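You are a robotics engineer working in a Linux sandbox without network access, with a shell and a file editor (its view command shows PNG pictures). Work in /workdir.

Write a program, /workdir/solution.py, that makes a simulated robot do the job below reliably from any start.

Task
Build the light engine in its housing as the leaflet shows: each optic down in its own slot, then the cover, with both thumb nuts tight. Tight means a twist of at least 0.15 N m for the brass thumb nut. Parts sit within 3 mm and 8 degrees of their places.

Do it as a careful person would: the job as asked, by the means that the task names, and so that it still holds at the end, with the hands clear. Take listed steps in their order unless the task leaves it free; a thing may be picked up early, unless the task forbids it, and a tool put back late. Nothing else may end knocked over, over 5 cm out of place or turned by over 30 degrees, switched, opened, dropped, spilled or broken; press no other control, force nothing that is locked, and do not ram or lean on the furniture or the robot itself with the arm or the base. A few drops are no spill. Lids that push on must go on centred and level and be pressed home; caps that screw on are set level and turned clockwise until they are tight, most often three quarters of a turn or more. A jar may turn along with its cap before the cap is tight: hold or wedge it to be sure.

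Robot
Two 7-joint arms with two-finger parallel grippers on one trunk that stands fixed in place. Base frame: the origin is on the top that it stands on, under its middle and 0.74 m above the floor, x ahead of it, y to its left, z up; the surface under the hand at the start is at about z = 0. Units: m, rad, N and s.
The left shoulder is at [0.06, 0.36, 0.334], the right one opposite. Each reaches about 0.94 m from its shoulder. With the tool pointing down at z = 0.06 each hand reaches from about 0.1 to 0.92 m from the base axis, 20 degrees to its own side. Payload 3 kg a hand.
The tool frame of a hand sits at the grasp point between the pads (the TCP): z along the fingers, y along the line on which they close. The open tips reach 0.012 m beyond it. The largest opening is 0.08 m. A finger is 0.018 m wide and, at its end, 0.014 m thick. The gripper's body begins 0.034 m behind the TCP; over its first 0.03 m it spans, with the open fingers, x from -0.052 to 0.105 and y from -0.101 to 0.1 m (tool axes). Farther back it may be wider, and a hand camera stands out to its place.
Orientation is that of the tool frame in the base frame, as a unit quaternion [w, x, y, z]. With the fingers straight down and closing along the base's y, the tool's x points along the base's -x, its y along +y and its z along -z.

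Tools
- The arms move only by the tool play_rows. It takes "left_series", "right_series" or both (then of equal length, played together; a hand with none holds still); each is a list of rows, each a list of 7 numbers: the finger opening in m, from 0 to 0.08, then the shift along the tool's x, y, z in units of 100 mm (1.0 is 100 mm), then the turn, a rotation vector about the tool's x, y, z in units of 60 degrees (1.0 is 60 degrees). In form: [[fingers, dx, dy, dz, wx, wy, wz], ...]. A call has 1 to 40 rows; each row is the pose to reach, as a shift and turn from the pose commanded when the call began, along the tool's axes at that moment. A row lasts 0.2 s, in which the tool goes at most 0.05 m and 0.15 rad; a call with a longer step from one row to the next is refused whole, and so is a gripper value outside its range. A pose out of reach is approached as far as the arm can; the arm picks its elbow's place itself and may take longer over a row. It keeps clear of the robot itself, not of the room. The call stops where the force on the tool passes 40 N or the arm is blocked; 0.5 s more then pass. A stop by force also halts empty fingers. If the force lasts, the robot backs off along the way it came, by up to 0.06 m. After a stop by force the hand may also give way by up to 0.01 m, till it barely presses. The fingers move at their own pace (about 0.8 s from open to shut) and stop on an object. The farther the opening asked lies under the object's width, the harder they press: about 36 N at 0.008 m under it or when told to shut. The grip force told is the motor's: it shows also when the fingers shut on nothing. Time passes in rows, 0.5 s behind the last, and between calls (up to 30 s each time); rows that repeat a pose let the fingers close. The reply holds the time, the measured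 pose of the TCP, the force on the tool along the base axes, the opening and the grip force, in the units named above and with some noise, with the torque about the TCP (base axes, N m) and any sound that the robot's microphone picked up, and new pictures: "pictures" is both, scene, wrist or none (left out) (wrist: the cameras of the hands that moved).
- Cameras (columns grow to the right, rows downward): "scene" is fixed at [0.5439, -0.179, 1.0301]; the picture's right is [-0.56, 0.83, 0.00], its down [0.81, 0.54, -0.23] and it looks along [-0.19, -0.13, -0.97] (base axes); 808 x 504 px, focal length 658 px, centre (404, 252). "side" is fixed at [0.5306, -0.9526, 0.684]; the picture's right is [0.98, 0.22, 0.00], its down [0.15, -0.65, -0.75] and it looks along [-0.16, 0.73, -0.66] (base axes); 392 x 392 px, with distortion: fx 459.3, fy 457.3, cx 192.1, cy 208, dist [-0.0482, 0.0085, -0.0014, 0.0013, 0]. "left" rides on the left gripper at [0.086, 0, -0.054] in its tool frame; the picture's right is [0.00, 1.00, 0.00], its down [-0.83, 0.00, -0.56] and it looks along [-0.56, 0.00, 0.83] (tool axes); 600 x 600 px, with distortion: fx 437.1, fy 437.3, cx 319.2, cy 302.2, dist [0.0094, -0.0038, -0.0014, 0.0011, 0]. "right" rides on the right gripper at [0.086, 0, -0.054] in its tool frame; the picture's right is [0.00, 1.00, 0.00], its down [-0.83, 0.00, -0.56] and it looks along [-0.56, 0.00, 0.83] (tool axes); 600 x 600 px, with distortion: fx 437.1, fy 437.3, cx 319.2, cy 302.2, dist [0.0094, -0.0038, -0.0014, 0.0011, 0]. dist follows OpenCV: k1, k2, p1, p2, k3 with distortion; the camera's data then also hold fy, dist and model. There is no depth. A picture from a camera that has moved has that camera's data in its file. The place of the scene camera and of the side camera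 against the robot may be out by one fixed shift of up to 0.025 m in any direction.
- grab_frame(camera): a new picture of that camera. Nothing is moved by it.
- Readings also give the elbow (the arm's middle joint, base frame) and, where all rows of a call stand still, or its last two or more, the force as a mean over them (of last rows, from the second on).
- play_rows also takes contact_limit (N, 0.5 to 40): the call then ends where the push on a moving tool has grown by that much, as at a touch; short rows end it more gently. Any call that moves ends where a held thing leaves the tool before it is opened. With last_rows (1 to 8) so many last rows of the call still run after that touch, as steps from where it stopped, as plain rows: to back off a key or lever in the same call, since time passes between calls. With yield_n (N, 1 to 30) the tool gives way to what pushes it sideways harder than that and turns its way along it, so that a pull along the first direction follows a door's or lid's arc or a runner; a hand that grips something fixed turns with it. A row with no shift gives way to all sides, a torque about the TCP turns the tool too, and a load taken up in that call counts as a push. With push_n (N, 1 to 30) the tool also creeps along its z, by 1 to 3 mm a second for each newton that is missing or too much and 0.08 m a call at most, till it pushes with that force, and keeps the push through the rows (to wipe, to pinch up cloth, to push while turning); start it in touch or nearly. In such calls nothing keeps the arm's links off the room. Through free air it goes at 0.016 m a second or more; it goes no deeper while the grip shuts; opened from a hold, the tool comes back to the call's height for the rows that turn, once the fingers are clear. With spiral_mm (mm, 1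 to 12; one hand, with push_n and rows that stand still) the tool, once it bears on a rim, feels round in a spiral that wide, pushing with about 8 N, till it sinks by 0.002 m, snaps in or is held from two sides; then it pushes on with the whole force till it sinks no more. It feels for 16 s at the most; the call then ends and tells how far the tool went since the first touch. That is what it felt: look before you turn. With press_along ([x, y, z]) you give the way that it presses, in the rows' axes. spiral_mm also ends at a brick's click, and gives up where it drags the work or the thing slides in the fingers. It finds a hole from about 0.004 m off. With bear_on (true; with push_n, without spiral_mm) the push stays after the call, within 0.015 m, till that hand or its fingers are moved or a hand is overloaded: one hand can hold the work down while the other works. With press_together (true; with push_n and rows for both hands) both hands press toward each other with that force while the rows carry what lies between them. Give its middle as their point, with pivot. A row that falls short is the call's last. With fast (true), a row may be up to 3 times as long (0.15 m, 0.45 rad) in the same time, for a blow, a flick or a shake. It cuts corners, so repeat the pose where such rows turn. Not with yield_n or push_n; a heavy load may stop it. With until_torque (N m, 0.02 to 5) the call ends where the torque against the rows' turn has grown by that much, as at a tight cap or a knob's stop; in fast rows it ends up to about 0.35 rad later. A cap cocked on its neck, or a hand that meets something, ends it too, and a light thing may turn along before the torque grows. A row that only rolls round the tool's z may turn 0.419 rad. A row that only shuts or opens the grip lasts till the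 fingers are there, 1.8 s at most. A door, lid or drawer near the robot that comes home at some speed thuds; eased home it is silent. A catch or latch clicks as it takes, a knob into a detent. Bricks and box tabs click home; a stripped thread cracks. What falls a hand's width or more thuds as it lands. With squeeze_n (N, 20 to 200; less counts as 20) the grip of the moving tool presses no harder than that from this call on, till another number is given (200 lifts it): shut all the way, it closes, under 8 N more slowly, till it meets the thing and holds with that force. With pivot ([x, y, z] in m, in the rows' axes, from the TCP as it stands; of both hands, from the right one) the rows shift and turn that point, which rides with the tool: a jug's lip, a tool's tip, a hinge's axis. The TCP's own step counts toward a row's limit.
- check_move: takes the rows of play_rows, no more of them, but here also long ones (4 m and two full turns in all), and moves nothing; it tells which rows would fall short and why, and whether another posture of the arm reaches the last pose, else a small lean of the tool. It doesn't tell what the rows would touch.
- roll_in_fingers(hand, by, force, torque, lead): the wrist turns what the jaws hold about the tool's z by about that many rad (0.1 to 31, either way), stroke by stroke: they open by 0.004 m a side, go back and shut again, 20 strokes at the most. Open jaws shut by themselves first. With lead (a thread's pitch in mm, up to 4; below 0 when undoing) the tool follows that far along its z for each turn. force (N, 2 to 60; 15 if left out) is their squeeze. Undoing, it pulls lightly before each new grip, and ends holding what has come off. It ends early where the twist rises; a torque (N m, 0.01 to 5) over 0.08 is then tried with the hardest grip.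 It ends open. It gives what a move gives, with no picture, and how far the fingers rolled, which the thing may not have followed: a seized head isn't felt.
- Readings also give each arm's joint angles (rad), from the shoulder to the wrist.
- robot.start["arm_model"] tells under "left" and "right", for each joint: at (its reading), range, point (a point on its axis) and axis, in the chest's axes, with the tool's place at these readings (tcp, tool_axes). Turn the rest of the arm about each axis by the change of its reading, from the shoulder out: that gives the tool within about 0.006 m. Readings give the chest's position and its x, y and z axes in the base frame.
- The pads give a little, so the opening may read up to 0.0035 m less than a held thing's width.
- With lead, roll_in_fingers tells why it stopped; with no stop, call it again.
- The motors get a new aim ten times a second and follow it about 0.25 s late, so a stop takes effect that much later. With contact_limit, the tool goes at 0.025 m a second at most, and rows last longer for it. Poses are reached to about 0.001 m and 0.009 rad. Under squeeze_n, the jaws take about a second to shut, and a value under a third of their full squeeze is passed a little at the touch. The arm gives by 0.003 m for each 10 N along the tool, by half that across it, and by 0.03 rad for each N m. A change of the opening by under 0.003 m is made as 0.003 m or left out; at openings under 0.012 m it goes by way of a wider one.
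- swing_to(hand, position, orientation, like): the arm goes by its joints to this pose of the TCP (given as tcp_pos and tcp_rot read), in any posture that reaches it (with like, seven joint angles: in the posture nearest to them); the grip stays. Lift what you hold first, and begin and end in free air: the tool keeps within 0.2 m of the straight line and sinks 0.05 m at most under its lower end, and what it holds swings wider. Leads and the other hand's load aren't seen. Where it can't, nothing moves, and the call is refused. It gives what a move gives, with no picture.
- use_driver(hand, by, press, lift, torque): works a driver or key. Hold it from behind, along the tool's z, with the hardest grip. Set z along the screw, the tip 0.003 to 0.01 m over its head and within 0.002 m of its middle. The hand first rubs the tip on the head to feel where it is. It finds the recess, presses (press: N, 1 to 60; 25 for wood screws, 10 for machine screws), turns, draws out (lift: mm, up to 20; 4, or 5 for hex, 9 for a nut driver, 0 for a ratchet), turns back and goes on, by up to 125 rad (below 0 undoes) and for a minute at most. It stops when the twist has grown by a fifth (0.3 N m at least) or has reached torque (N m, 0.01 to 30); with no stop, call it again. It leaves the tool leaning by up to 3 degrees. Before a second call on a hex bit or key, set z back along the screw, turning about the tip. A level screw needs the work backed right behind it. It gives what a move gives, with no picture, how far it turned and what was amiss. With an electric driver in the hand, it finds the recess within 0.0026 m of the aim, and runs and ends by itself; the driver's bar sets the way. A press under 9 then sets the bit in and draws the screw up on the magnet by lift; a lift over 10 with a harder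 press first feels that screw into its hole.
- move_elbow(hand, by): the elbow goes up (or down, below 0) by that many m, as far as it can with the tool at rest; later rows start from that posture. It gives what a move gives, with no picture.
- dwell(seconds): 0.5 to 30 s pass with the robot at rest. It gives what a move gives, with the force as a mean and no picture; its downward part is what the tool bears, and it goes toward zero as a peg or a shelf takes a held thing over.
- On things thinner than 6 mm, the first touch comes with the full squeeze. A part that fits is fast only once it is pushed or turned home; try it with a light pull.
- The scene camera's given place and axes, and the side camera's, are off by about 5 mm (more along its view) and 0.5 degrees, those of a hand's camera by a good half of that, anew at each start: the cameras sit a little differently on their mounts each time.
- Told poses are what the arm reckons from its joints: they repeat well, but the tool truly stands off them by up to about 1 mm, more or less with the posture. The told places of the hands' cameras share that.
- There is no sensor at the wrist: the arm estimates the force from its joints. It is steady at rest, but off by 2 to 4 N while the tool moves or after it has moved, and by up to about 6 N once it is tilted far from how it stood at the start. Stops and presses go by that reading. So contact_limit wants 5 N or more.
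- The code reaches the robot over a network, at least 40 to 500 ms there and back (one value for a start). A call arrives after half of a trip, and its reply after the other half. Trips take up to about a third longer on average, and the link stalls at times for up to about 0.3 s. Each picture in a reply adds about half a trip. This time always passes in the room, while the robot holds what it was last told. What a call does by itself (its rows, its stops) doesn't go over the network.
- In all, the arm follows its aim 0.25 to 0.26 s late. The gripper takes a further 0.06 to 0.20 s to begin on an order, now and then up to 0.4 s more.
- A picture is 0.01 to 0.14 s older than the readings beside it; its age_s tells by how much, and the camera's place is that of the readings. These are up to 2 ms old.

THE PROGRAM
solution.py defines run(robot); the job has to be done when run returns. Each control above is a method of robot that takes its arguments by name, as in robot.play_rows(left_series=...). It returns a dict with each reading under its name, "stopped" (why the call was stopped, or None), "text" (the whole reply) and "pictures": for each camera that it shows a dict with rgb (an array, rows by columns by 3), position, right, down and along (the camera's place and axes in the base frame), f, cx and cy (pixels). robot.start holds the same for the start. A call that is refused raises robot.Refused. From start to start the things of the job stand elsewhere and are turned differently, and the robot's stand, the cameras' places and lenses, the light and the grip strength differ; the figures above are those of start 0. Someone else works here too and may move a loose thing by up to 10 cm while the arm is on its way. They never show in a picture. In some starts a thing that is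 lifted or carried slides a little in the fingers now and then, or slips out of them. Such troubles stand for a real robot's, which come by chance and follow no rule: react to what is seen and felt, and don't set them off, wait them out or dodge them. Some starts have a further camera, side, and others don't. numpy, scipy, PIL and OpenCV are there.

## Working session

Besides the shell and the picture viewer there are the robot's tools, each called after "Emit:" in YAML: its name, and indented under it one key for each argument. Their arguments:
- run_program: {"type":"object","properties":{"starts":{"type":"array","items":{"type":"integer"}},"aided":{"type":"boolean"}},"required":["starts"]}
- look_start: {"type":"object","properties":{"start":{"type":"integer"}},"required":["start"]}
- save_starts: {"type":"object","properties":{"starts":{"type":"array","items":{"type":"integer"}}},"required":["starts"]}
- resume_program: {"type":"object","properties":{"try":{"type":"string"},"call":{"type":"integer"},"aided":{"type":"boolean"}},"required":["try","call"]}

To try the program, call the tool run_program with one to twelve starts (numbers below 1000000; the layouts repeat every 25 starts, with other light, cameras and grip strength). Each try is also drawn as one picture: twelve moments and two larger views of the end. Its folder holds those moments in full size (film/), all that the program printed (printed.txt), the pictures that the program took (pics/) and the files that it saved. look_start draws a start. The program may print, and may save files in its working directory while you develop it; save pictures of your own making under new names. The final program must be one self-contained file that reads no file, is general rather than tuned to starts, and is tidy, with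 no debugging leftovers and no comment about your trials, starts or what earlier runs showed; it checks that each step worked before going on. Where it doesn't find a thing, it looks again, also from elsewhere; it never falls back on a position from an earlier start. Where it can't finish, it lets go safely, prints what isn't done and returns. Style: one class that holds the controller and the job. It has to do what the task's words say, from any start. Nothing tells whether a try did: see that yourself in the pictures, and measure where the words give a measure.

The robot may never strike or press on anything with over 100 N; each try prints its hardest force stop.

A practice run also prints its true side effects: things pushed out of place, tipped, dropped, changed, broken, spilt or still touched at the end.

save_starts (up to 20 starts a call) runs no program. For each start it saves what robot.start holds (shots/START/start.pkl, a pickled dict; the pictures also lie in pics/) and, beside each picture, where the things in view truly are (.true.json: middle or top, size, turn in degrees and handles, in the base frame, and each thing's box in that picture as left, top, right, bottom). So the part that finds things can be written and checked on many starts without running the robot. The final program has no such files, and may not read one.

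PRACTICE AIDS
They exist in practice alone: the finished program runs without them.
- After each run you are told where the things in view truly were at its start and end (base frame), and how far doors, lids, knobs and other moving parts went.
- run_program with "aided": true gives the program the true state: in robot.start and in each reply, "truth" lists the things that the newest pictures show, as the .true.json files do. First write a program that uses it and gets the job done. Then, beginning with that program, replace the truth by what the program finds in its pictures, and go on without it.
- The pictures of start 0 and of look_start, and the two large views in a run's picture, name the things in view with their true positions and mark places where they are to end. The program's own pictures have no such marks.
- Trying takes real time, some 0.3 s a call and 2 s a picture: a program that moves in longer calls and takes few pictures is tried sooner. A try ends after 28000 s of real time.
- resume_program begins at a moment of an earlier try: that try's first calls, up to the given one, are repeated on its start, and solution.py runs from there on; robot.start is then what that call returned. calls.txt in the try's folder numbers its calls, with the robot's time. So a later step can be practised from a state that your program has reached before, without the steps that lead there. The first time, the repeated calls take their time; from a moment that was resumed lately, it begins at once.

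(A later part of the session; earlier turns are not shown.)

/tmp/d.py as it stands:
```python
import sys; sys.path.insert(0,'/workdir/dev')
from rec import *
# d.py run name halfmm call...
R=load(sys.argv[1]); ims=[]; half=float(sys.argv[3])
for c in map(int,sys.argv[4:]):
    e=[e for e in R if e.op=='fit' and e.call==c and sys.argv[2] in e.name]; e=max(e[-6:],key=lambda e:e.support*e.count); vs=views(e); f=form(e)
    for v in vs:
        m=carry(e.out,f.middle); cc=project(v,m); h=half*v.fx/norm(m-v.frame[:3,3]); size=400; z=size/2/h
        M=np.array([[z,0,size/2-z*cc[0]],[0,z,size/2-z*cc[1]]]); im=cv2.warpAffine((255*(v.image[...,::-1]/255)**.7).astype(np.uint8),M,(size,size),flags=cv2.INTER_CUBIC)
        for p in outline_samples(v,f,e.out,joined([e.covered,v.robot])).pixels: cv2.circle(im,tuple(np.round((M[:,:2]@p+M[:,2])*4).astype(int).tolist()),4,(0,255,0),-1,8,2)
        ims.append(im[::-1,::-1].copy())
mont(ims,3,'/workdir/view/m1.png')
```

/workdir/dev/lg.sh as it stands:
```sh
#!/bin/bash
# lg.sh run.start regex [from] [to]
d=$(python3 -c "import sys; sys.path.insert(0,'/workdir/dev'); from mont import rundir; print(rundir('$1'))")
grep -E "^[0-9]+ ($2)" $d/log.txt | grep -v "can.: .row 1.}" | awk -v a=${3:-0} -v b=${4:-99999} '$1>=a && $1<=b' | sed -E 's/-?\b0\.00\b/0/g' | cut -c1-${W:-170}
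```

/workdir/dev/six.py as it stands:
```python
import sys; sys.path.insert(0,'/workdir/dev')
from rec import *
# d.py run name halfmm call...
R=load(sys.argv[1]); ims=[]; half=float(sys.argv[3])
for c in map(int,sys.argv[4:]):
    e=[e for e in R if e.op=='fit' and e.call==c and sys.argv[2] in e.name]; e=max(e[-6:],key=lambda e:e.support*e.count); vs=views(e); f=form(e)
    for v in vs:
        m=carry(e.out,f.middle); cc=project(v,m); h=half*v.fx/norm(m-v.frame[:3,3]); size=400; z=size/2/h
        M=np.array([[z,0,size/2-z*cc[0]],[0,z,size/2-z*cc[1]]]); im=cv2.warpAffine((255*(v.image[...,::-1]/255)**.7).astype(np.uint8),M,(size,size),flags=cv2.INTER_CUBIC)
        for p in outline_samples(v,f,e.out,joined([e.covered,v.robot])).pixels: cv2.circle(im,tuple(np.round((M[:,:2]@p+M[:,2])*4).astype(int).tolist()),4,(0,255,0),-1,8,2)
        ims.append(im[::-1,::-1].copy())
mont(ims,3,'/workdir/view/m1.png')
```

Emit:
run_program:
  starts: [103,104,106,108,109,110,112,115,116,123,139,151]

```text
start 103: the program ran to its end; ended at 1871 s after 786 calls; force stops 1, the hardest at 40 N; side effects: none; picture: runs/058_start103/film.png
truly, at the start (base frame, m): ultraviolet filter middle [0.538, -0.34, 0.027], turned -40.0 degrees; lens array middle [0.476, -0.414, 0.027], turned -40.0 degrees; lens array middle [0.547, -0.432, 0.027], turned -40.0 degrees; polarising converter middle [0.609, -0.359, 0.027], turned -40.0 degrees; condenser middle [0.485, -0.505, 0.027], turned -40.0 degrees; yellow colour splitter middle [0.526, -0.456, 0.027], turned -40.0 degrees; pink colour splitter middle [0.496, -0.389, 0.027], turned -40.0 degrees; fold mirror middle [0.435, -0.463, 0.027], turned -40.0 degrees; fold mirror middle [0.588, -0.383, 0.027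], turned -40.0 degrees; fold mirror middle [0.558, -0.316, 0.027], turned -40.0 degrees; relay lens middle [0.517, -0.365, 0.027], turned -40.0 degrees; blue picture panel middle [0.568, -0.407, 0.034], turned -40.0 degrees; green picture panel middle [0.455, -0.438, 0.034], turned -40.0 degrees; red picture panel middle [0.506, -0.481, 0.034], turned -40.0 degrees; cross prism middle [0.095, 0.11, 0.017], turned -124.0 degrees; flanged objective middle [0.179, -0.2, 0.02], turned -36.0 degrees
truly, at the end (base frame, m): ultraviolet filter middle [0.28, -0.1, 0.031], turned 45.0 degrees; lens array middle [0.296, -0.117, 0.031], turned 45.0 degrees; lens array middle [0.313, -0.134, 0.031], turned 45.0 degrees; polarising converter middle [0.331, -0.151, 0.031], turned 45.0 degrees; condenser middle [0.349, -0.169, 0.031], turned 45.0 degrees; yellow colour splitter middle [0.379, -0.2, 0.031], turned -90.0 degrees; pink colour splitter middle [0.416, -0.237, 0.031], turned -90.0 degrees; fold mirror middle [0.331, -0.248, 0.031], turned -90.0 degrees; fold mirror middle [0.454, -0.274, 0.031], turned -90.0 degrees; fold mirror middle [0.405, -0.322, 0.031], turned 0.0 degrees; relay lens middle [0.429, -0.298, 0.031], turned -45.0 degrees; blue picture panel middle [0.352, -0.268, 0.038], turned 45.0 degrees; green picture panel middle [0.386, -0.268, 0.038], turned -45.0 degrees; red picture panel middle [0.385, -0.302, 0.038], turned 45.0 degrees; cross prism middle [0.369, -0.285, 0.029], turned 135.0 degrees; flanged objective middle [0.331, -0.322, 0.032], turned -45.0 degrees
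All optics sit in their slots, the cover is on and both thumb nuts are tight.

start 104: the program ran to its end; ended at 1861 s after 784 calls; force stops 1, the hardest at 40 N; side effects: none; picture: runs/058_start104/film.png
truly, at the start (base frame, m): ultraviolet filter middle [0.62, -0.369, 0.027], turned -78.0 degrees; lens array middle [0.526, -0.389, 0.027], turned -78.0 degrees; lens array middle [0.571, -0.447, 0.027], turned -78.0 degrees; polarising converter middle [0.665, -0.428, 0.027], turned -78.0 degrees; condenser middle [0.477, -0.466, 0.027], turned -78.0 degrees; yellow colour splitter middle [0.539, -0.453, 0.027], turned -78.0 degrees; pink colour splitter middle [0.557, -0.382, 0.027], turned -78.0 degrees; fold mirror middle [0.463, -0.402, 0.027], turned -78.0 degrees; fold mirror middle [0.633, -0.434, 0.027], turned -78.0 degrees; fold mirror middle [0.651, -0.363, 0.027], turned -78.0 degrees; relay lens middle [0.589, -0.376, 0.027], turned -78.0 degrees; blue picture panel middle [0.602, -0.441, 0.034], turned -78.0 degrees; green picture panel middle [0.495, -0.395, 0.034], turned -78.0 degrees; red picture panel middle [0.508, -0.46, 0.034], turned -78.0 degrees; cross prism middle [0.163, -0.225, 0.017], turned 178.0 degrees; flanged objective middle [0.256, -0.406, 0.02], turned -94.0 degrees
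truly, at the end (base frame, m): ultraviolet filter middle [0.279, -0.1, 0.031], turned 45.0 degrees; lens array middle [0.296, -0.116, 0.031], turned 45.0 degrees; lens array middle [0.313, -0.133, 0.031], turned 45.0 degrees; polarising converter middle [0.331, -0.151, 0.031], turned 45.0 degrees; condenser middle [0.349, -0.169, 0.031], turned 45.0 degrees; yellow colour splitter middle [0.379, -0.2, 0.031], turned -90.0 degrees; pink colour splitter middle [0.417, -0.237, 0.031], turned -90.0 degrees; fold mirror middle [0.331, -0.248, 0.031], turned -91.0 degrees; fold mirror middle [0.454, -0.274, 0.031], turned -90.0 degrees; fold mirror middle [0.406, -0.323, 0.031], turned 0.0 degrees; relay lens middle [0.43, -0.299, 0.031], turned -45.0 degrees; blue picture panel middle [0.352, -0.268, 0.038], turned -135.0 degrees; green picture panel middle [0.385, -0.268, 0.038], turned -45.0 degrees; red picture panel middle [0.386, -0.302, 0.038], turned -135.0 degrees; cross prism middle [0.368, -0.285, 0.029], turned -135.0 degrees; flanged objective middle [0.331, -0.323, 0.032], turned -45.0 degrees
All optics sit in their slots, the cover is on and both thumb nuts are tight.

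start 106: the program ran to its end; ended at 1732 s after 741 calls; force stops 0; side effects: none; picture: runs/058_start106/film.png
truly, at the start (base frame, m): ultraviolet filter middle [0.555, -0.405, 0.027], turned -40.0 degrees; lens array middle [0.493, -0.478, 0.027], turned -40.0 degrees; lens array middle [0.564, -0.496, 0.027], turned -40.0 degrees; polarising converter middle [0.626, -0.423, 0.027], turned -40.0 degrees; condenser middle [0.502, -0.569, 0.027], turned -40.0 degrees; yellow colour splitter middle [0.543, -0.521, 0.027], turned -40.0 degrees; pink colour splitter middle [0.513, -0.454, 0.027], turned -40.0 degrees; fold mirror middle [0.452, -0.527, 0.027], turned -40.0 degrees; fold mirror middle [0.605, -0.447, 0.027], turned -40.0 degrees; fold mirror middle [0.575, -0.38, 0.027], turned -40.0 degrees; relay lens middle [0.534, -0.429, 0.027], turned -40.0 degrees; blue picture panel middle [0.585, -0.472, 0.034], turned -40.0 degrees; green picture panel middle [0.472, -0.502, 0.034], turned -40.0 degrees; red picture panel middle [0.523, -0.545, 0.034], turned -40.0 degrees; cross prism middle [0.411, -0.114, 0.017], turned -153.0 degrees; flanged objective middle [0.345, -0.046, 0.02], turned 106.0 degrees
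truly, at the end (base frame, m): ultraviolet filter middle [0.28, -0.1, 0.031], turned 45.0 degrees; lens array middle [0.296, -0.117, 0.031], turned 45.0 degrees; lens array middle [0.313, -0.133, 0.031], turned 45.0 degrees; polarising converter middle [0.331, -0.151, 0.031], turned 45.0 degrees; condenser middle [0.349, -0.169, 0.031], turned 45.0 degrees; yellow colour splitter middle [0.379, -0.2, 0.031], turned 90.0 degrees; pink colour splitter middle [0.417, -0.237, 0.031], turned -90.0 degrees; fold mirror middle [0.331, -0.247, 0.031], turned 90.0 degrees; fold mirror middle [0.454, -0.275, 0.031], turned -90.0 degrees; fold mirror middle [0.405, -0.323, 0.031], turned 0.0 degrees; relay lens middle [0.43, -0.299, 0.031], turned -45.0 degrees; blue picture panel middle [0.351, -0.268, 0.038], turned 45.0 degrees; green picture panel middle [0.386, -0.268, 0.038], turned -45.0 degrees; red picture panel middle [0.385, -0.302, 0.038], turned 45.0 degrees; cross prism middle [0.369, -0.285, 0.029], turned 135.0 degrees; flanged objective middle [0.331, -0.323, 0.032], turned -45.0 degrees
All optics sit in their slots, the cover is on and both thumb nuts are tight.

start 108: the program ran to its end; ended at 1882 s after 893 calls; force stops 0; side effects: none; picture: runs/058_start108/film.png
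truly, at the start (base frame, m): ultraviolet filter middle [0.49, -0.413, 0.027], turned -18.0 degrees; lens array middle [0.461, -0.504, 0.027], turned -18.0 degrees; lens array middle [0.534, -0.494, 0.027], turned -18.0 degrees; polarising converter middle [0.563, -0.403, 0.027], turned -18.0 degrees; condenser middle [0.504, -0.585, 0.027], turned -18.0 degrees; yellow colour splitter middle [0.524, -0.525, 0.027], turned -18.0 degrees; pink colour splitter middle [0.471, -0.474, 0.027], turned -18.0 degrees; fold mirror middle [0.442, -0.565, 0.027], turned -18.0 degrees; fold mirror middle [0.553, -0.433, 0.027], turned -18.0 degrees; fold mirror middle [0.5, -0.383, 0.027], turned -18.0 degrees; relay lens middle [0.481, -0.443, 0.027], turned -18.0 degrees; blue picture panel middle [0.543, -0.464, 0.034], turned -18.0 degrees; green picture panel middle [0.451, -0.535, 0.034], turned -18.0 degrees; red picture panel middle [0.514, -0.555, 0.034], turned -18.0 degrees; cross prism middle [0.223, -0.371, 0.017], turned -132.0 degrees; flanged objective middle [0.204, -0.148, 0.02], turned 62.0 degrees
truly, at the end (base frame, m): ultraviolet filter middle [0.279, -0.1, 0.031], turned 45.0 degrees; lens array middle [0.296, -0.117, 0.031], turned 45.0 degrees; lens array middle [0.313, -0.134, 0.031], turned 45.0 degrees; polarising converter middle [0.33, -0.151, 0.031], turned 45.0 degrees; condenser middle [0.349, -0.169, 0.031], turned 45.0 degrees; yellow colour splitter middle [0.379, -0.2, 0.031], turned 90.0 degrees; pink colour splitter middle [0.417, -0.237, 0.031], turned 90.0 degrees; fold mirror middle [0.331, -0.247, 0.031], turned 90.0 degrees; fold mirror middle [0.454, -0.275, 0.031], turned 90.0 degrees; fold mirror middle [0.406, -0.322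, 0.031], turned 0.0 degrees; relay lens middle [0.43, -0.299, 0.031], turned -45.0 degrees; blue picture panel middle [0.352, -0.268, 0.038], turned 46.0 degrees; green picture panel middle [0.385, -0.268, 0.038], turned -45.0 degrees; red picture panel middle [0.385, -0.302, 0.038], turned 45.0 degrees; cross prism middle [0.369, -0.285, 0.029], turned -135.0 degrees; flanged objective middle [0.331, -0.323, 0.032], turned -45.0 degrees
All optics sit in their slots, the cover is on and both thumb nuts are tight.

start 109: the program ran to its end; ended at 1980 s after 865 calls; force stops 1, the hardest at 40 N; side effects: none; picture: runs/058_start109/film.png
truly, at the start (base frame, m): ultraviolet filter middle [0.55, -0.403, 0.027], turned -66.0 degrees; lens array middle [0.462, -0.443, 0.027], turned -66.0 degrees; lens array middle [0.519, -0.49, 0.027], turned -66.0 degrees; polarising converter middle [0.606, -0.45, 0.027], turned -66.0 degrees; condenser middle [0.431, -0.529, 0.027], turned -66.0 degrees; yellow colour splitter middle [0.49, -0.503, 0.027], turned -66.0 degrees; pink colour splitter middle [0.491, -0.429, 0.027], turned -66.0 degrees; fold mirror middle [0.404, -0.469, 0.027], turned -66.0 degrees; fold mirror middle [0.577, -0.463, 0.027], turned -66.0 degrees; fold mirror middle [0.579, -0.39, 0.027], turned -66.0 degrees; relay lens middle [0.52, -0.416, 0.027], turned -66.0 degrees; blue picture panel middle [0.548, -0.476, 0.034], turned -66.0 degrees; green picture panel middle [0.433, -0.456, 0.034], turned -66.0 degrees; red picture panel middle [0.46, -0.516, 0.034], turned -66.0 degrees; cross prism middle [0.115, -0.201, 0.017], turned 54.0 degrees; flanged objective middle [0.04, -0.133, 0.02], turned 26.0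 degrees
truly, at the end (base frame, m): ultraviolet filter middle [0.28, -0.1, 0.031], turned 45.0 degrees; lens array middle [0.296, -0.117, 0.031], turned 45.0 degrees; lens array middle [0.313, -0.134, 0.031], turned 45.0 degrees; polarising converter middle [0.33, -0.151, 0.031], turned 45.0 degrees; condenser middle [0.348, -0.169, 0.031], turned 45.0 degrees; yellow colour splitter middle [0.379, -0.199, 0.031], turned -90.0 degrees; pink colour splitter middle [0.417, -0.237, 0.031], turned -90.0 degrees; fold mirror middle [0.331, -0.247, 0.031], turned -90.0 degrees; fold mirror middle [0.454, -0.275, 0.031], turned -90.0 degrees; fold mirror middle [0.406, -0.323, 0.031], turned 0.0 degrees; relay lens middle [0.43, -0.299, 0.031], turned -45.0 degrees; blue picture panel middle [0.352, -0.268, 0.038], turned -135.0 degrees; green picture panel middle [0.385, -0.268, 0.038], turned -45.0 degrees; red picture panel middle [0.385, -0.302, 0.038], turned 45.0 degrees; cross prism middle [0.368, -0.285, 0.029], turned 45.0 degrees; flanged objective middle [0.331, -0.323, 0.032], turned -45.0 degrees
All optics sit in their slots, the cover is on and both thumb nuts are tight.

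start 110: the program ran to its end; ended at 1445 s after 659 calls; force stops 0; side effects: none; picture: runs/058_start110/film.png
truly, at the start (base frame, m): ultraviolet filter middle [0.493, -0.424, 0.027], turned -30.0 degrees; lens array middle [0.445, -0.507, 0.027], turned -30.0 degrees; lens array middle [0.518, -0.512, 0.027], turned -30.0 degrees; polarising converter middle [0.566, -0.429, 0.027], turned -30.0 degrees; condenser middle [0.469, -0.595, 0.027], turned -30.0 degrees; yellow colour splitter middle [0.502, -0.54, 0.027], turned -30.0 degrees; pink colour splitter middle [0.461, -0.479, 0.027], turned -30.0 degrees; fold mirror middle [0.412, -0.562, 0.027], turned -30.0 degrees; fold mirror middle [0.55, -0.457, 0.027], turned -30.0 degrees; fold mirror middle [0.509, -0.396, 0.027], turned -30.0 degrees; relay lens middle [0.477, -0.451, 0.027], turned -30.0 degrees; blue picture panel middle [0.534, -0.485, 0.034], turned -30.0 degrees; green picture panel middle [0.429, -0.534, 0.034], turned -30.0 degrees; red picture panel middle [0.486, -0.568, 0.034], turned -30.0 degrees; cross prism middle [0.476, -0.157, 0.017], turned -77.0 degrees; flanged objective middle [0.329, -0.444, 0.02], turned 22.0 degrees
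truly, at the end (base frame, m): ultraviolet filter middle [0.279, -0.1, 0.031], turned 45.0 degrees; lens array middle [0.297, -0.117, 0.031], turned 45.0 degrees; lens array middle [0.313, -0.134, 0.031], turned 45.0 degrees; polarising converter middle [0.331, -0.151, 0.031], turned 45.0 degrees; condenser middle [0.349, -0.169, 0.031], turned 45.0 degrees; yellow colour splitter middle [0.379, -0.2, 0.031], turned 90.0 degrees; pink colour splitter middle [0.417, -0.237, 0.031], turned 90.0 degrees; fold mirror middle [0.331, -0.247, 0.031], turned 90.0 degrees; fold mirror middle [0.454, -0.274, 0.031], turned -90.0 degrees; fold mirror middle [0.406, -0.323, 0.031], turned 0.0 degrees; relay lens middle [0.43, -0.299, 0.031], turned -45.0 degrees; blue picture panel middle [0.352, -0.268, 0.038], turned 45.0 degrees; green picture panel middle [0.385, -0.268, 0.038], turned -45.0 degrees; red picture panel middle [0.385, -0.302, 0.038], turned 45.0 degrees; cross prism middle [0.369, -0.285, 0.029], turned -45.0 degrees; flanged objective middle [0.331, -0.322, 0.032], turned -45.0 degrees
All optics sit in their slots, the cover is on and both thumb nuts are tight.

start 112: the program ran to its end; ended at 2035 s after 955 calls; force stops 0; side effects: none; picture: runs/058_start112/film.png
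truly, at the start (base frame, m): ultraviolet filter middle [0.592, -0.405, 0.027], turned -62.0 degrees; lens array middle [0.506, -0.45, 0.027], turned -62.0 degrees; lens array middle [0.565, -0.494, 0.027], turned -62.0 degrees; polarising converter middle [0.65, -0.449, 0.027], turned -62.0 degrees; condenser middle [0.48, -0.538, 0.027], turned -62.0 degrees; yellow colour splitter middle [0.537, -0.508, 0.027], turned -62.0 degrees; pink colour splitter middle [0.535, -0.435, 0.027], turned -62.0 degrees; fold mirror middle [0.45, -0.479, 0.027], turned -62.0 degrees; fold mirror middle [0.622, -0.464, 0.027], turned -62.0 degrees; fold mirror middle [0.62, -0.391, 0.027], turned -62.0 degrees; relay lens middle [0.563, -0.42, 0.027], turned -62.0 degrees; blue picture panel middle [0.594, -0.479, 0.034], turned -62.0 degrees; green picture panel middle [0.478, -0.465, 0.034], turned -62.0 degrees; red picture panel middle [0.508, -0.523, 0.034], turned -62.0 degrees; cross prism middle [0.063, -0.209, 0.017], turned -22.0 degrees; flanged objective middle [0.285, -0.497, 0.02], turned 124.0 degrees
truly, at the end (base frame, m): ultraviolet filter middle [0.279, -0.1, 0.031], turned 45.0 degrees; lens array middle [0.297, -0.117, 0.031], turned 45.0 degrees; lens array middle [0.314, -0.134, 0.031], turned 45.0 degrees; polarising converter middle [0.33, -0.151, 0.031], turned 45.0 degrees; condenser middle [0.349, -0.169, 0.031], turned 45.0 degrees; yellow colour splitter middle [0.379, -0.199, 0.031], turned 90.0 degrees; pink colour splitter middle [0.417, -0.237, 0.031], turned -90.0 degrees; fold mirror middle [0.331, -0.247, 0.031], turned -90.0 degrees; fold mirror middle [0.454, -0.274, 0.031], turned -90.0 degrees; fold mirror middle [0.406, -0.322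, 0.031], turned 0.0 degrees; relay lens middle [0.43, -0.299, 0.031], turned -45.0 degrees; blue picture panel middle [0.351, -0.268, 0.038], turned -135.0 degrees; green picture panel middle [0.385, -0.268, 0.038], turned -45.0 degrees; red picture panel middle [0.386, -0.302, 0.038], turned 45.0 degrees; cross prism middle [0.368, -0.285, 0.029], turned -45.0 degrees; flanged objective middle [0.331, -0.323, 0.032], turned -45.0 degrees
All optics sit in their slots, the cover is on and both thumb nuts are tight.

start 115: the program ran to its end; ended at 1710 s after 765 calls; force stops 0; side effects: none; picture: runs/058_start115/film.png
truly, at the start (base frame, m): ultraviolet filter middle [0.606, -0.372, 0.027], turned -54.0 degrees; lens array middle [0.528, -0.428, 0.027], turned -54.0 degrees; lens array middle [0.593, -0.463, 0.027], turned -54.0 degrees; polarising converter middle [0.671, -0.407, 0.027], turned -54.0 degrees; condenser middle [0.515, -0.519, 0.027], turned -54.0 degrees; yellow colour splitter middle [0.567, -0.481, 0.027], turned -54.0 degrees; pink colour splitter middle [0.554, -0.409, 0.027], turned -54.0 degrees; fold mirror middle [0.476, -0.465, 0.027], turned -54.0 degrees; fold mirror middle [0.645, -0.425, 0.027], turned -54.0 degrees; fold mirror middle [0.632, -0.353, 0.027], turned -54.0 degrees; relay lens middle [0.58, -0.39, 0.027], turned -54.0 degrees; blue picture panel middle [0.619, -0.444, 0.034], turned -54.0 degrees; green picture panel middle [0.502, -0.446, 0.034], turned -54.0 degrees; red picture panel middle [0.541, -0.5, 0.034], turned -54.0 degrees; cross prism middle [0.091, -0.202, 0.017], turned 147.0 degrees; flanged objective middle [0.241, -0.185, 0.02], turned 23.0 degrees
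truly, at the end (base frame, m): ultraviolet filter middle [0.279, -0.1, 0.031], turned 45.0 degrees; lens array middle [0.296, -0.117, 0.031], turned 45.0 degrees; lens array middle [0.313, -0.133, 0.031], turned 45.0 degrees; polarising converter middle [0.331, -0.151, 0.031], turned 45.0 degrees; condenser middle [0.349, -0.169, 0.031], turned 45.0 degrees; yellow colour splitter middle [0.379, -0.2, 0.031], turned -90.0 degrees; pink colour splitter middle [0.417, -0.237, 0.031], turned -90.0 degrees; fold mirror middle [0.331, -0.247, 0.031], turned -90.0 degrees; fold mirror middle [0.454, -0.274, 0.031], turned -90.0 degrees; fold mirror middle [0.406, -0.323, 0.031], turned 0.0 degrees; relay lens middle [0.43, -0.299, 0.031], turned -45.0 degrees; blue picture panel middle [0.352, -0.268, 0.038], turned -135.0 degrees; green picture panel middle [0.385, -0.268, 0.038], turned -45.0 degrees; red picture panel middle [0.386, -0.302, 0.038], turned 45.0 degrees; cross prism middle [0.368, -0.285, 0.029], turned 135.0 degrees; flanged objective middle [0.331, -0.323, 0.032], turned -45.0 degrees
All optics sit in their slots, the cover is on and both thumb nuts are tight.

start 116: the program ran to its end; ended at 1892 s after 744 calls; force stops 1, the hardest at 40 N; side effects: none; picture: runs/058_start116/film.png
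truly, at the start (base frame, m): ultraviolet filter middle [0.641, -0.342, 0.027], turned -54.0 degrees; lens array middle [0.564, -0.399, 0.027], turned -54.0 degrees; lens array middle [0.629, -0.434, 0.027], turned -54.0 degrees; polarising converter middle [0.706, -0.376, 0.027], turned -54.0 degrees; condenser middle [0.552, -0.491, 0.027], turned -54.0 degrees; yellow colour splitter middle [0.603, -0.453, 0.027], turned -54.0 degrees; pink colour splitter middle [0.59, -0.38, 0.027], turned -54.0 degrees; fold mirror middle [0.513, -0.437, 0.027], turned -54.0 degrees; fold mirror middle [0.681, -0.395, 0.027], turned -54.0 degrees; fold mirror middle [0.667, -0.323, 0.027], turned -54.0 degrees; relay lens middle [0.616, -0.361, 0.027], turned -54.0 degrees; blue picture panel middle [0.655, -0.415, 0.034], turned -54.0 degrees; green picture panel middle [0.538, -0.418, 0.034], turned -54.0 degrees; red picture panel middle [0.578, -0.472, 0.034], turned -54.0 degrees; cross prism middle [0.117, 0.001, 0.017], turned -44.0 degrees; flanged objective middle [0.172, -0.243, 0.02], turned -49.0 degrees
truly, at the end (base frame, m): ultraviolet filter middle [0.279, -0.1, 0.031], turned 45.0 degrees; lens array middle [0.296, -0.117, 0.031], turned 45.0 degrees; lens array middle [0.313, -0.133, 0.031], turned 45.0 degrees; polarising converter middle [0.331, -0.151, 0.031], turned 45.0 degrees; condenser middle [0.348, -0.169, 0.031], turned 45.0 degrees; yellow colour splitter middle [0.379, -0.2, 0.031], turned -90.0 degrees; pink colour splitter middle [0.417, -0.237, 0.031], turned -90.0 degrees; fold mirror middle [0.331, -0.247, 0.031], turned -90.0 degrees; fold mirror middle [0.454, -0.275, 0.031], turned -90.0 degrees; fold mirror middle [0.405, -0.322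, 0.031], turned 0.0 degrees; relay lens middle [0.43, -0.299, 0.031], turned -45.0 degrees; blue picture panel middle [0.352, -0.268, 0.038], turned -135.0 degrees; green picture panel middle [0.386, -0.268, 0.038], turned -45.0 degrees; red picture panel middle [0.385, -0.302, 0.038], turned 45.0 degrees; cross prism middle [0.368, -0.285, 0.029], turned -135.0 degrees; flanged objective middle [0.331, -0.323, 0.032], turned -44.0 degrees
All optics sit in their slots, the cover is on and both thumb nuts are tight.

start 123: the program ran to its end; ended at 2520 s after 1102 calls; force stops 0; side effects: none; picture: runs/058_start123/film.png
truly, at the start (base frame, m): ultraviolet filter middle [0.554, -0.34, 0.027], turned -48.0 degrees; lens array middle [0.482, -0.404, 0.027], turned -48.0 degrees; lens array middle [0.55, -0.431, 0.027], turned -48.0 degrees; polarising converter middle [0.622, -0.367, 0.027], turned -48.0 degrees; condenser middle [0.479, -0.496, 0.027], turned -48.0 degrees; yellow colour splitter middle [0.527, -0.453, 0.027], turned -48.0 degrees; pink colour splitter middle [0.506, -0.382, 0.027], turned -48.0 degrees; fold mirror middle [0.435, -0.446, 0.027], turned -48.0 degrees; fold mirror middle [0.598, -0.389, 0.027], turned -48.0 degrees; fold mirror middle [0.578, -0.318, 0.027], turned -48.0 degrees; relay lens middle [0.53, -0.361, 0.027], turned -48.0 degrees; blue picture panel middle [0.574, -0.41, 0.034], turned -48.0 degrees; green picture panel middle [0.459, -0.425, 0.034], turned -48.0 degrees; red picture panel middle [0.503, -0.474, 0.034], turned -48.0 degrees; cross prism middle [0.196, -0.225, 0.017], turned -143.0 degrees; flanged objective middle [0.422, -0.134, 0.02], turned 29.0 degrees
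truly, at the end (base frame, m): ultraviolet filter middle [0.279, -0.1, 0.031], turned 45.0 degrees; lens array middle [0.296, -0.117, 0.031], turned 45.0 degrees; lens array middle [0.313, -0.134, 0.031], turned 45.0 degrees; polarising converter middle [0.331, -0.151, 0.031], turned 45.0 degrees; condenser middle [0.349, -0.169, 0.031], turned -135.0 degrees; yellow colour splitter middle [0.379, -0.2, 0.031], turned -90.0 degrees; pink colour splitter middle [0.416, -0.237, 0.031], turned -90.0 degrees; fold mirror middle [0.331, -0.247, 0.031], turned -90.0 degrees; fold mirror middle [0.454, -0.275, 0.031], turned -90.0 degrees; fold mirror middle [0.406, -0.323, 0.031], turned 0.0 degrees; relay lens middle [0.43, -0.299, 0.031], turned -45.0 degrees; blue picture panel middle [0.351, -0.269, 0.038], turned 45.0 degrees; green picture panel middle [0.386, -0.268, 0.038], turned -45.0 degrees; red picture panel middle [0.386, -0.302, 0.038], turned 45.0 degrees; cross prism middle [0.368, -0.286, 0.029], turned -135.0 degrees; flanged objective middle [0.331, -0.322, 0.032], turned -45.0 degrees
All optics sit in their slots, the cover is on and both thumb nuts are tight.

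start 139: the program ran to its end; ended at 2638 s after 1663 calls; force stops 0; side effects: none; picture: runs/058_start139/film.png
truly, at the start (base frame, m): ultraviolet filter middle [0.582, -0.378, 0.027], turned -78.0 degrees; lens array middle [0.488, -0.397, 0.027], turned -78.0 degrees; lens array middle [0.533, -0.455, 0.027], turned -78.0 degrees; polarising converter middle [0.627, -0.436, 0.027], turned -78.0 degrees; condenser middle [0.439, -0.475, 0.027], turned -78.0 degrees; yellow colour splitter middle [0.501, -0.462, 0.027], turned -78.0 degrees; pink colour splitter middle [0.519, -0.391, 0.027], turned -78.0 degrees; fold mirror middle [0.425, -0.411, 0.027], turned -78.0 degrees; fold mirror middle [0.595, -0.442, 0.027], turned -78.0 degrees; fold mirror middle [0.613, -0.371, 0.027], turned -78.0 degrees; relay lens middle [0.55, -0.384, 0.027], turned -78.0 degrees; blue picture panel middle [0.564, -0.449, 0.034], turned -78.0 degrees; green picture panel middle [0.456, -0.404, 0.034], turned -78.0 degrees; red picture panel middle [0.47, -0.468, 0.034], turned -78.0 degrees; cross prism middle [0.229, -0.416, 0.017], turned 65.0 degrees; flanged objective middle [0.161, -0.246, 0.02], turned -81.0 degrees
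truly, at the end (base frame, m): ultraviolet filter middle [0.244, -0.065, 0.031], turned 45.0 degrees; lens array middle [0.261, -0.082, 0.031], turned 45.0 degrees; lens array middle [0.277, -0.099, 0.031], turned 45.0 degrees; polarising converter middle [0.295, -0.116, 0.031], turned 45.0 degrees; condenser middle [0.313, -0.134, 0.031], turned 45.0 degrees; yellow colour splitter middle [0.343, -0.165, 0.031], turned -90.0 degrees; pink colour splitter middle [0.381, -0.201, 0.031], turned -90.0 degrees; fold mirror middle [0.296, -0.212, 0.031], turned -90.0 degrees; fold mirror middle [0.418, -0.239, 0.031], turned -90.0 degrees; fold mirror middle [0.371, -0.287, 0.031], turned 0.0 degrees; relay lens middle [0.394, -0.264, 0.031], turned -45.0 degrees; blue picture panel middle [0.316, -0.233, 0.038], turned -135.0 degrees; green picture panel middle [0.35, -0.233, 0.038], turned -45.0 degrees; red picture panel middle [0.35, -0.266, 0.038], turned 45.0 degrees; cross prism middle [0.334, -0.25, 0.029], turned 45.0 degrees; flanged objective middle [0.46, -0.122, 0.02], turned -30.0 degrees
Stopped: no hand can get at the nut. Not done: objective, nut.

start 151: the program ran to its end; ended at 2509 s after 1127 calls; force stops 0; side effects: none; picture: runs/058_start151/film.png
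truly, at the start (base frame, m): ultraviolet filter middle [0.179, 0.046, 0.027], turned -137.0 degrees; lens array middle [0.113, 0.116, 0.027], turned -137.0 degrees; lens array middle [0.087, 0.047, 0.027], turned -137.0 degrees; polarising converter middle [0.152, -0.023, 0.027], turned -137.0 degrees; condenser middle [0.021, 0.118, 0.027], turned -137.0 degrees; yellow colour splitter middle [0.065, 0.071, 0.027], turned -137.0 degrees; pink colour splitter middle [0.135, 0.092, 0.027], turned -137.0 degrees; fold mirror middle [0.07, 0.163, 0.027], turned -137.0 degrees; fold mirror middle [0.13, 0.001, 0.027], turned -137.0 degrees; fold mirror middle [0.2, 0.022, 0.027], turned -137.0 degrees; relay lens middle [0.157, 0.069, 0.027], turned -137.0 degrees; blue picture panel middle [0.109, 0.024, 0.034], turned -137.0 degrees; green picture panel middle [0.091, 0.139, 0.034], turned -137.0 degrees; red picture panel middle [0.043, 0.094, 0.034], turned -137.0 degrees; cross prism middle [0.141, 0.218, 0.017], turned -116.0 degrees; flanged objective middle [0.236, 0.38, 0.02], turned -133.0 degrees
truly, at the end (base frame, m): ultraviolet filter middle [0.466, 0.286, 0.031], turned -45.0 degrees; lens array middle [0.449, 0.269, 0.031], turned 135.0 degrees; lens array middle [0.432, 0.253, 0.031], turned -45.0 degrees; polarising converter middle [0.416, 0.235, 0.031], turned -45.0 degrees; condenser middle [0.397, 0.217, 0.031], turned -45.0 degrees; yellow colour splitter middle [0.366, 0.187, 0.031], turned 180.0 degrees; pink colour splitter middle [0.329, 0.149, 0.031], turned -180.0 degrees; fold mirror middle [0.319, 0.235, 0.031], turned 0.0 degrees; fold mirror middle [0.292, 0.112, 0.031], turned -180.0 degrees; fold mirror middle [0.243, 0.16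, 0.031], turned -90.0 degrees; relay lens middle [0.268, 0.136, 0.031], turned -135.0 degrees; blue picture panel middle [0.298, 0.214, 0.038], turned -45.0 degrees; green picture panel middle [0.298, 0.181, 0.038], turned -135.0 degrees; red picture panel middle [0.264, 0.181, 0.038], turned 135.0 degrees; cross prism middle [0.281, 0.197, 0.029], turned -135.0 degrees; flanged objective middle [0.243, 0.235, 0.032], turned -135.0 degrees
All optics sit in their slots, the cover is on and both thumb nuts are tight.
```

```bash
cd /workdir; ls; wc -l src/*.py; W=170 dev/lg.sh 58.139 "STEP|found|SETBACK|clearing" | tail -60
```

```text
build.py
dev
keep
pics
runs
shots
solution.py
src
start0
view
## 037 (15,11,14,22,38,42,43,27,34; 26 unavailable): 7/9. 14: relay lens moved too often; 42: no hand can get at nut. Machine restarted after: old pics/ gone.
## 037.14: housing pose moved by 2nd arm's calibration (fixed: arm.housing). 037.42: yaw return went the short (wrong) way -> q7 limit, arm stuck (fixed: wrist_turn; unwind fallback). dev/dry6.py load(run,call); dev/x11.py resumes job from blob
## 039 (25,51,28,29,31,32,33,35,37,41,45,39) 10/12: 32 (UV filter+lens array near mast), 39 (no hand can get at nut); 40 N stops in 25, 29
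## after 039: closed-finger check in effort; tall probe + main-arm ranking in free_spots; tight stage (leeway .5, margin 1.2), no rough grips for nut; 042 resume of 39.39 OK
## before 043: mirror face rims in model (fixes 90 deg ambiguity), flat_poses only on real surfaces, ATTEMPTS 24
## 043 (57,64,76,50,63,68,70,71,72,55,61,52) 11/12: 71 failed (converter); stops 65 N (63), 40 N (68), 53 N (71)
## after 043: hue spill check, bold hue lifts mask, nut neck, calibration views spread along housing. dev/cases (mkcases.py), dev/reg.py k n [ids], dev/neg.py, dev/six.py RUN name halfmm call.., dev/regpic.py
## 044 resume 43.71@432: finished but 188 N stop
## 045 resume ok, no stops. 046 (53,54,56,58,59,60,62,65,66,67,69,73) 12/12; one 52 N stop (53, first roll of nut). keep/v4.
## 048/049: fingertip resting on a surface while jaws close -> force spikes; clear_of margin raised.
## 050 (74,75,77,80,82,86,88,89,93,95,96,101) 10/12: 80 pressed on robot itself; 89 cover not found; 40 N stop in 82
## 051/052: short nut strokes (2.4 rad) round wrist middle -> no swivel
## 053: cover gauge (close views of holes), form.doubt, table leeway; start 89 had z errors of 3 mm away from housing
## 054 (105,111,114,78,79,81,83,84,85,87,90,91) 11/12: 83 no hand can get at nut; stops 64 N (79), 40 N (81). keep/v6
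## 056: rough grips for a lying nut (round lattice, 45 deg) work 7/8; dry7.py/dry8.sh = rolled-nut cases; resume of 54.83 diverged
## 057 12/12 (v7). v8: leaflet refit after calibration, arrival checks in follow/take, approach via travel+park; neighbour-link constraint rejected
   190 src/a_geom.py
   242 src/b_shapes.py
   411 src/c_vision.py
   258 src/d_arm.py
   380 src/e_ctrl.py
   555 src/f_job.py
  2036 total
60 STEP prism
94 found prism slant 0 [-0.38 180.50 16.89]   
118 STEP red panel
146 STEP green panel
170 STEP blue panel
200 STEP mirror
222 STEP mirror
244 STEP mirror
266 STEP relay lens
290 STEP pink splitter
312 STEP yellow splitter
337 STEP lens array
361 STEP lens array
386 STEP ultraviolet filter
414 STEP condenser
439 STEP converter
461 STEP objective
495 found objective slant 0 [0.25 179.68 19.84]   
601 STEP cover
635 STEP nut
712 STEP nut
745 SETBACK the nut slipped out of the fingers
775 found nut slant 59 [-48.05 -176.94 11.23]   
782 clearing objective 128.53
833 found objective slant 0 [-0.53 180.63 19.84]   
893 SETBACK no hand can get at the nut
930 found nut slant 58 [-47.18 -176.83 10.24]   
989 SETBACK no hand can get at the nut
1025 found nut slant 59 [-47.17 -177.00 10.23]   
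1083 SETBACK no hand can get at the nut
1119 found nut slant 59 [-47.18 -176.87 10.28]   
1180 SETBACK no hand can get at the nut
1219 found nut slant 59 [-47.22 -176.81 10.16]   
1274 SETBACK no hand can get at the nut
1311 found nut slant 59 [-47.23 -177.33 9.96]   
1371 SETBACK no hand can get at the nut
1408 found nut slant 59 [-47.15 -176.83 10.21]   
1466 SETBACK no hand can get at the nut
1503 found nut slant 59 [-47.27 -176.95 10.20]   
1565 SETBACK no hand can get at the nut
1602 found nut slant 59 [-47.18 -177.02 10.19]   
1663 SETBACK no hand can get at the nut
```

```bash
cd /workdir; W=200 dev/lg.sh 58.139 "." 712 790 | cut -c1-200 | head -70; python3 dev/six.py 58.139 nut 120 775 | tail -3
```

```text
712 STEP nut
712 takes nut 0 27
717 short (row 23: the arm would meet the robot's body; short by 0.012 m and 0.052 rad; another posture of the arm reaches the las
718 short (row 22: the arm would meet the robot's body; short by 0.006 m and 0.0 rad; another posture of the arm reaches the last 
719 short (row 25: the arm would meet the robot's body; short by 0.009 m and 0.0 rad; another posture of the arm reaches the last 
720 short (row 21: the arm would meet the robot's body; short by 0.008 m and 0.0 rad; another posture of the arm reaches the last 
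721 short (row 21: the arm would meet the robot's body; short by 0.014 m and 0.0 rad; no clear posture reaches the last pose from 
721 takes nut 0.50 28
722 short (row 22: the arm would meet the robot's body; short by 0.006 m and 0.0 rad; another posture of the arm reaches the last 
723 short (row 27: the arm would meet the robot's body; short by 0.033 m and 0.0 rad; another posture of the arm reaches the last 
724 short (row 23: the arm would meet the robot's body; short by 0.012 m and 0.052 rad; another posture of the arm reaches the las
725 short (row 23: the arm would meet the robot's body; short by 0.011 m and 0.052 rad; another posture of the arm reaches the las
726 short (row 22: the arm would meet the robot's body; short by 0.008 m and 0.0 rad; another posture of the arm reaches the last 
727 short (row 27: the arm would meet the robot's body; short by 0.033 m and 0.0 rad; another posture of the arm reaches the last 
729 option right nut 60.20 [-1.94 7.24 19.75 | 180.00 -50.00 -75.00] 23.00 [86, 129, 20, -43, -2, 50] [20, 500, 20, -97, 39, 31]
733 locate nut 0.89 137 [69.05 -240.33 0 | 0 0 -16.87] [0.22 -1.01 0 | 0 0 0]
737 closing 24.20 23.80 [-0.10 -0.20 0.10]
738 STOP stopped in row 2 (right hand): the held thing left the tool; the commanded pose is now the measured one
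738 closing 21.00 20.70 [0 -0.10 0.10]
739 closing 17.80 20.70 [-0.10 -0.30 0.20]
740 gripped 20.40 [2.00 -2.60 3.40] [-0.62 -0.29 -0.19 | -0.13 -0.13 -0.15]
743 STOP stopped in row 19 (right hand): the held thing left the tool; the commanded pose is now the measured one
743 extra {'heard': 'thud'}
745 SETBACK the nut slipped out of the fingers
754 rack 0 0 [526.22 -422.29 -1.13 | 0 0 -77.99]
754 candidate nut 3 0.05 -9.77 [366.36 -233.54 65.86 | -89.90 -4.99 -33.74]
754 examined nut 3 0.05 -9.77 [366.36 -233.54 65.86 | -89.90 -4.99 -33.74]
757 seek nut 0.64 0.92 13 [172.44 -344.89 0 | 0 0 11.25]
766 rack 0 0 [526.22 -422.29 -1.13 | 0 0 -77.99]
766 candidate nut 3 0.88 86.60 [173.63 -333.73 6.38 | -54.59 -26.65 165.54]
775 examined nut 6 0.91 197.21 [173.54 -333.74 6.35 | -56.00 -21.62 169.48]
775 found nut slant 59 [-48.05 -176.94 11.23]   
775 takes nut 0 0
775 takes nut 0.50 0
775 takes nut 0 19
778 short (row 13: the arm would meet the other arm; short by 0.021 m and 0.07 rad; no clear posture reaches the last pose from he
779 short (row 14: the arm would meet the robot's body; short by 0.042 m and 0.0 rad; no clear posture reaches the last pose from 
780 short (row 23: the arm would meet the robot's body; short by 0.02 m and 0.0 rad; another posture of the arm reaches the last p
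781 short (row 14: the arm would meet the robot's body; short by 0.021 m and 0.0 rad; no clear posture reaches the last pose from 
782 short (row 23: the arm would meet the robot's body; short by 0.024 m and 0.0 rad; another posture of the arm reaches the last 
782 clearing objective 128.53
782 takes objective 0 185
784 option left objective 18.01 [0 -9.48 25.97 | 180.00 0.14 90.00] 34.00 [-71, 693, 38, -19, 0, 0] [-51, 630, 26, -24, 0, 0]
789 elbow left [0.895, 0.81, 0.4, 1.599, -0.398, 0.813, -0.895] 63.81 [-347.88 176.26 496.55]
790 raised [1.035, 0.775, 0.232, 1.606, -0.227, 0.784, -0.99] 36.30 79.60
```

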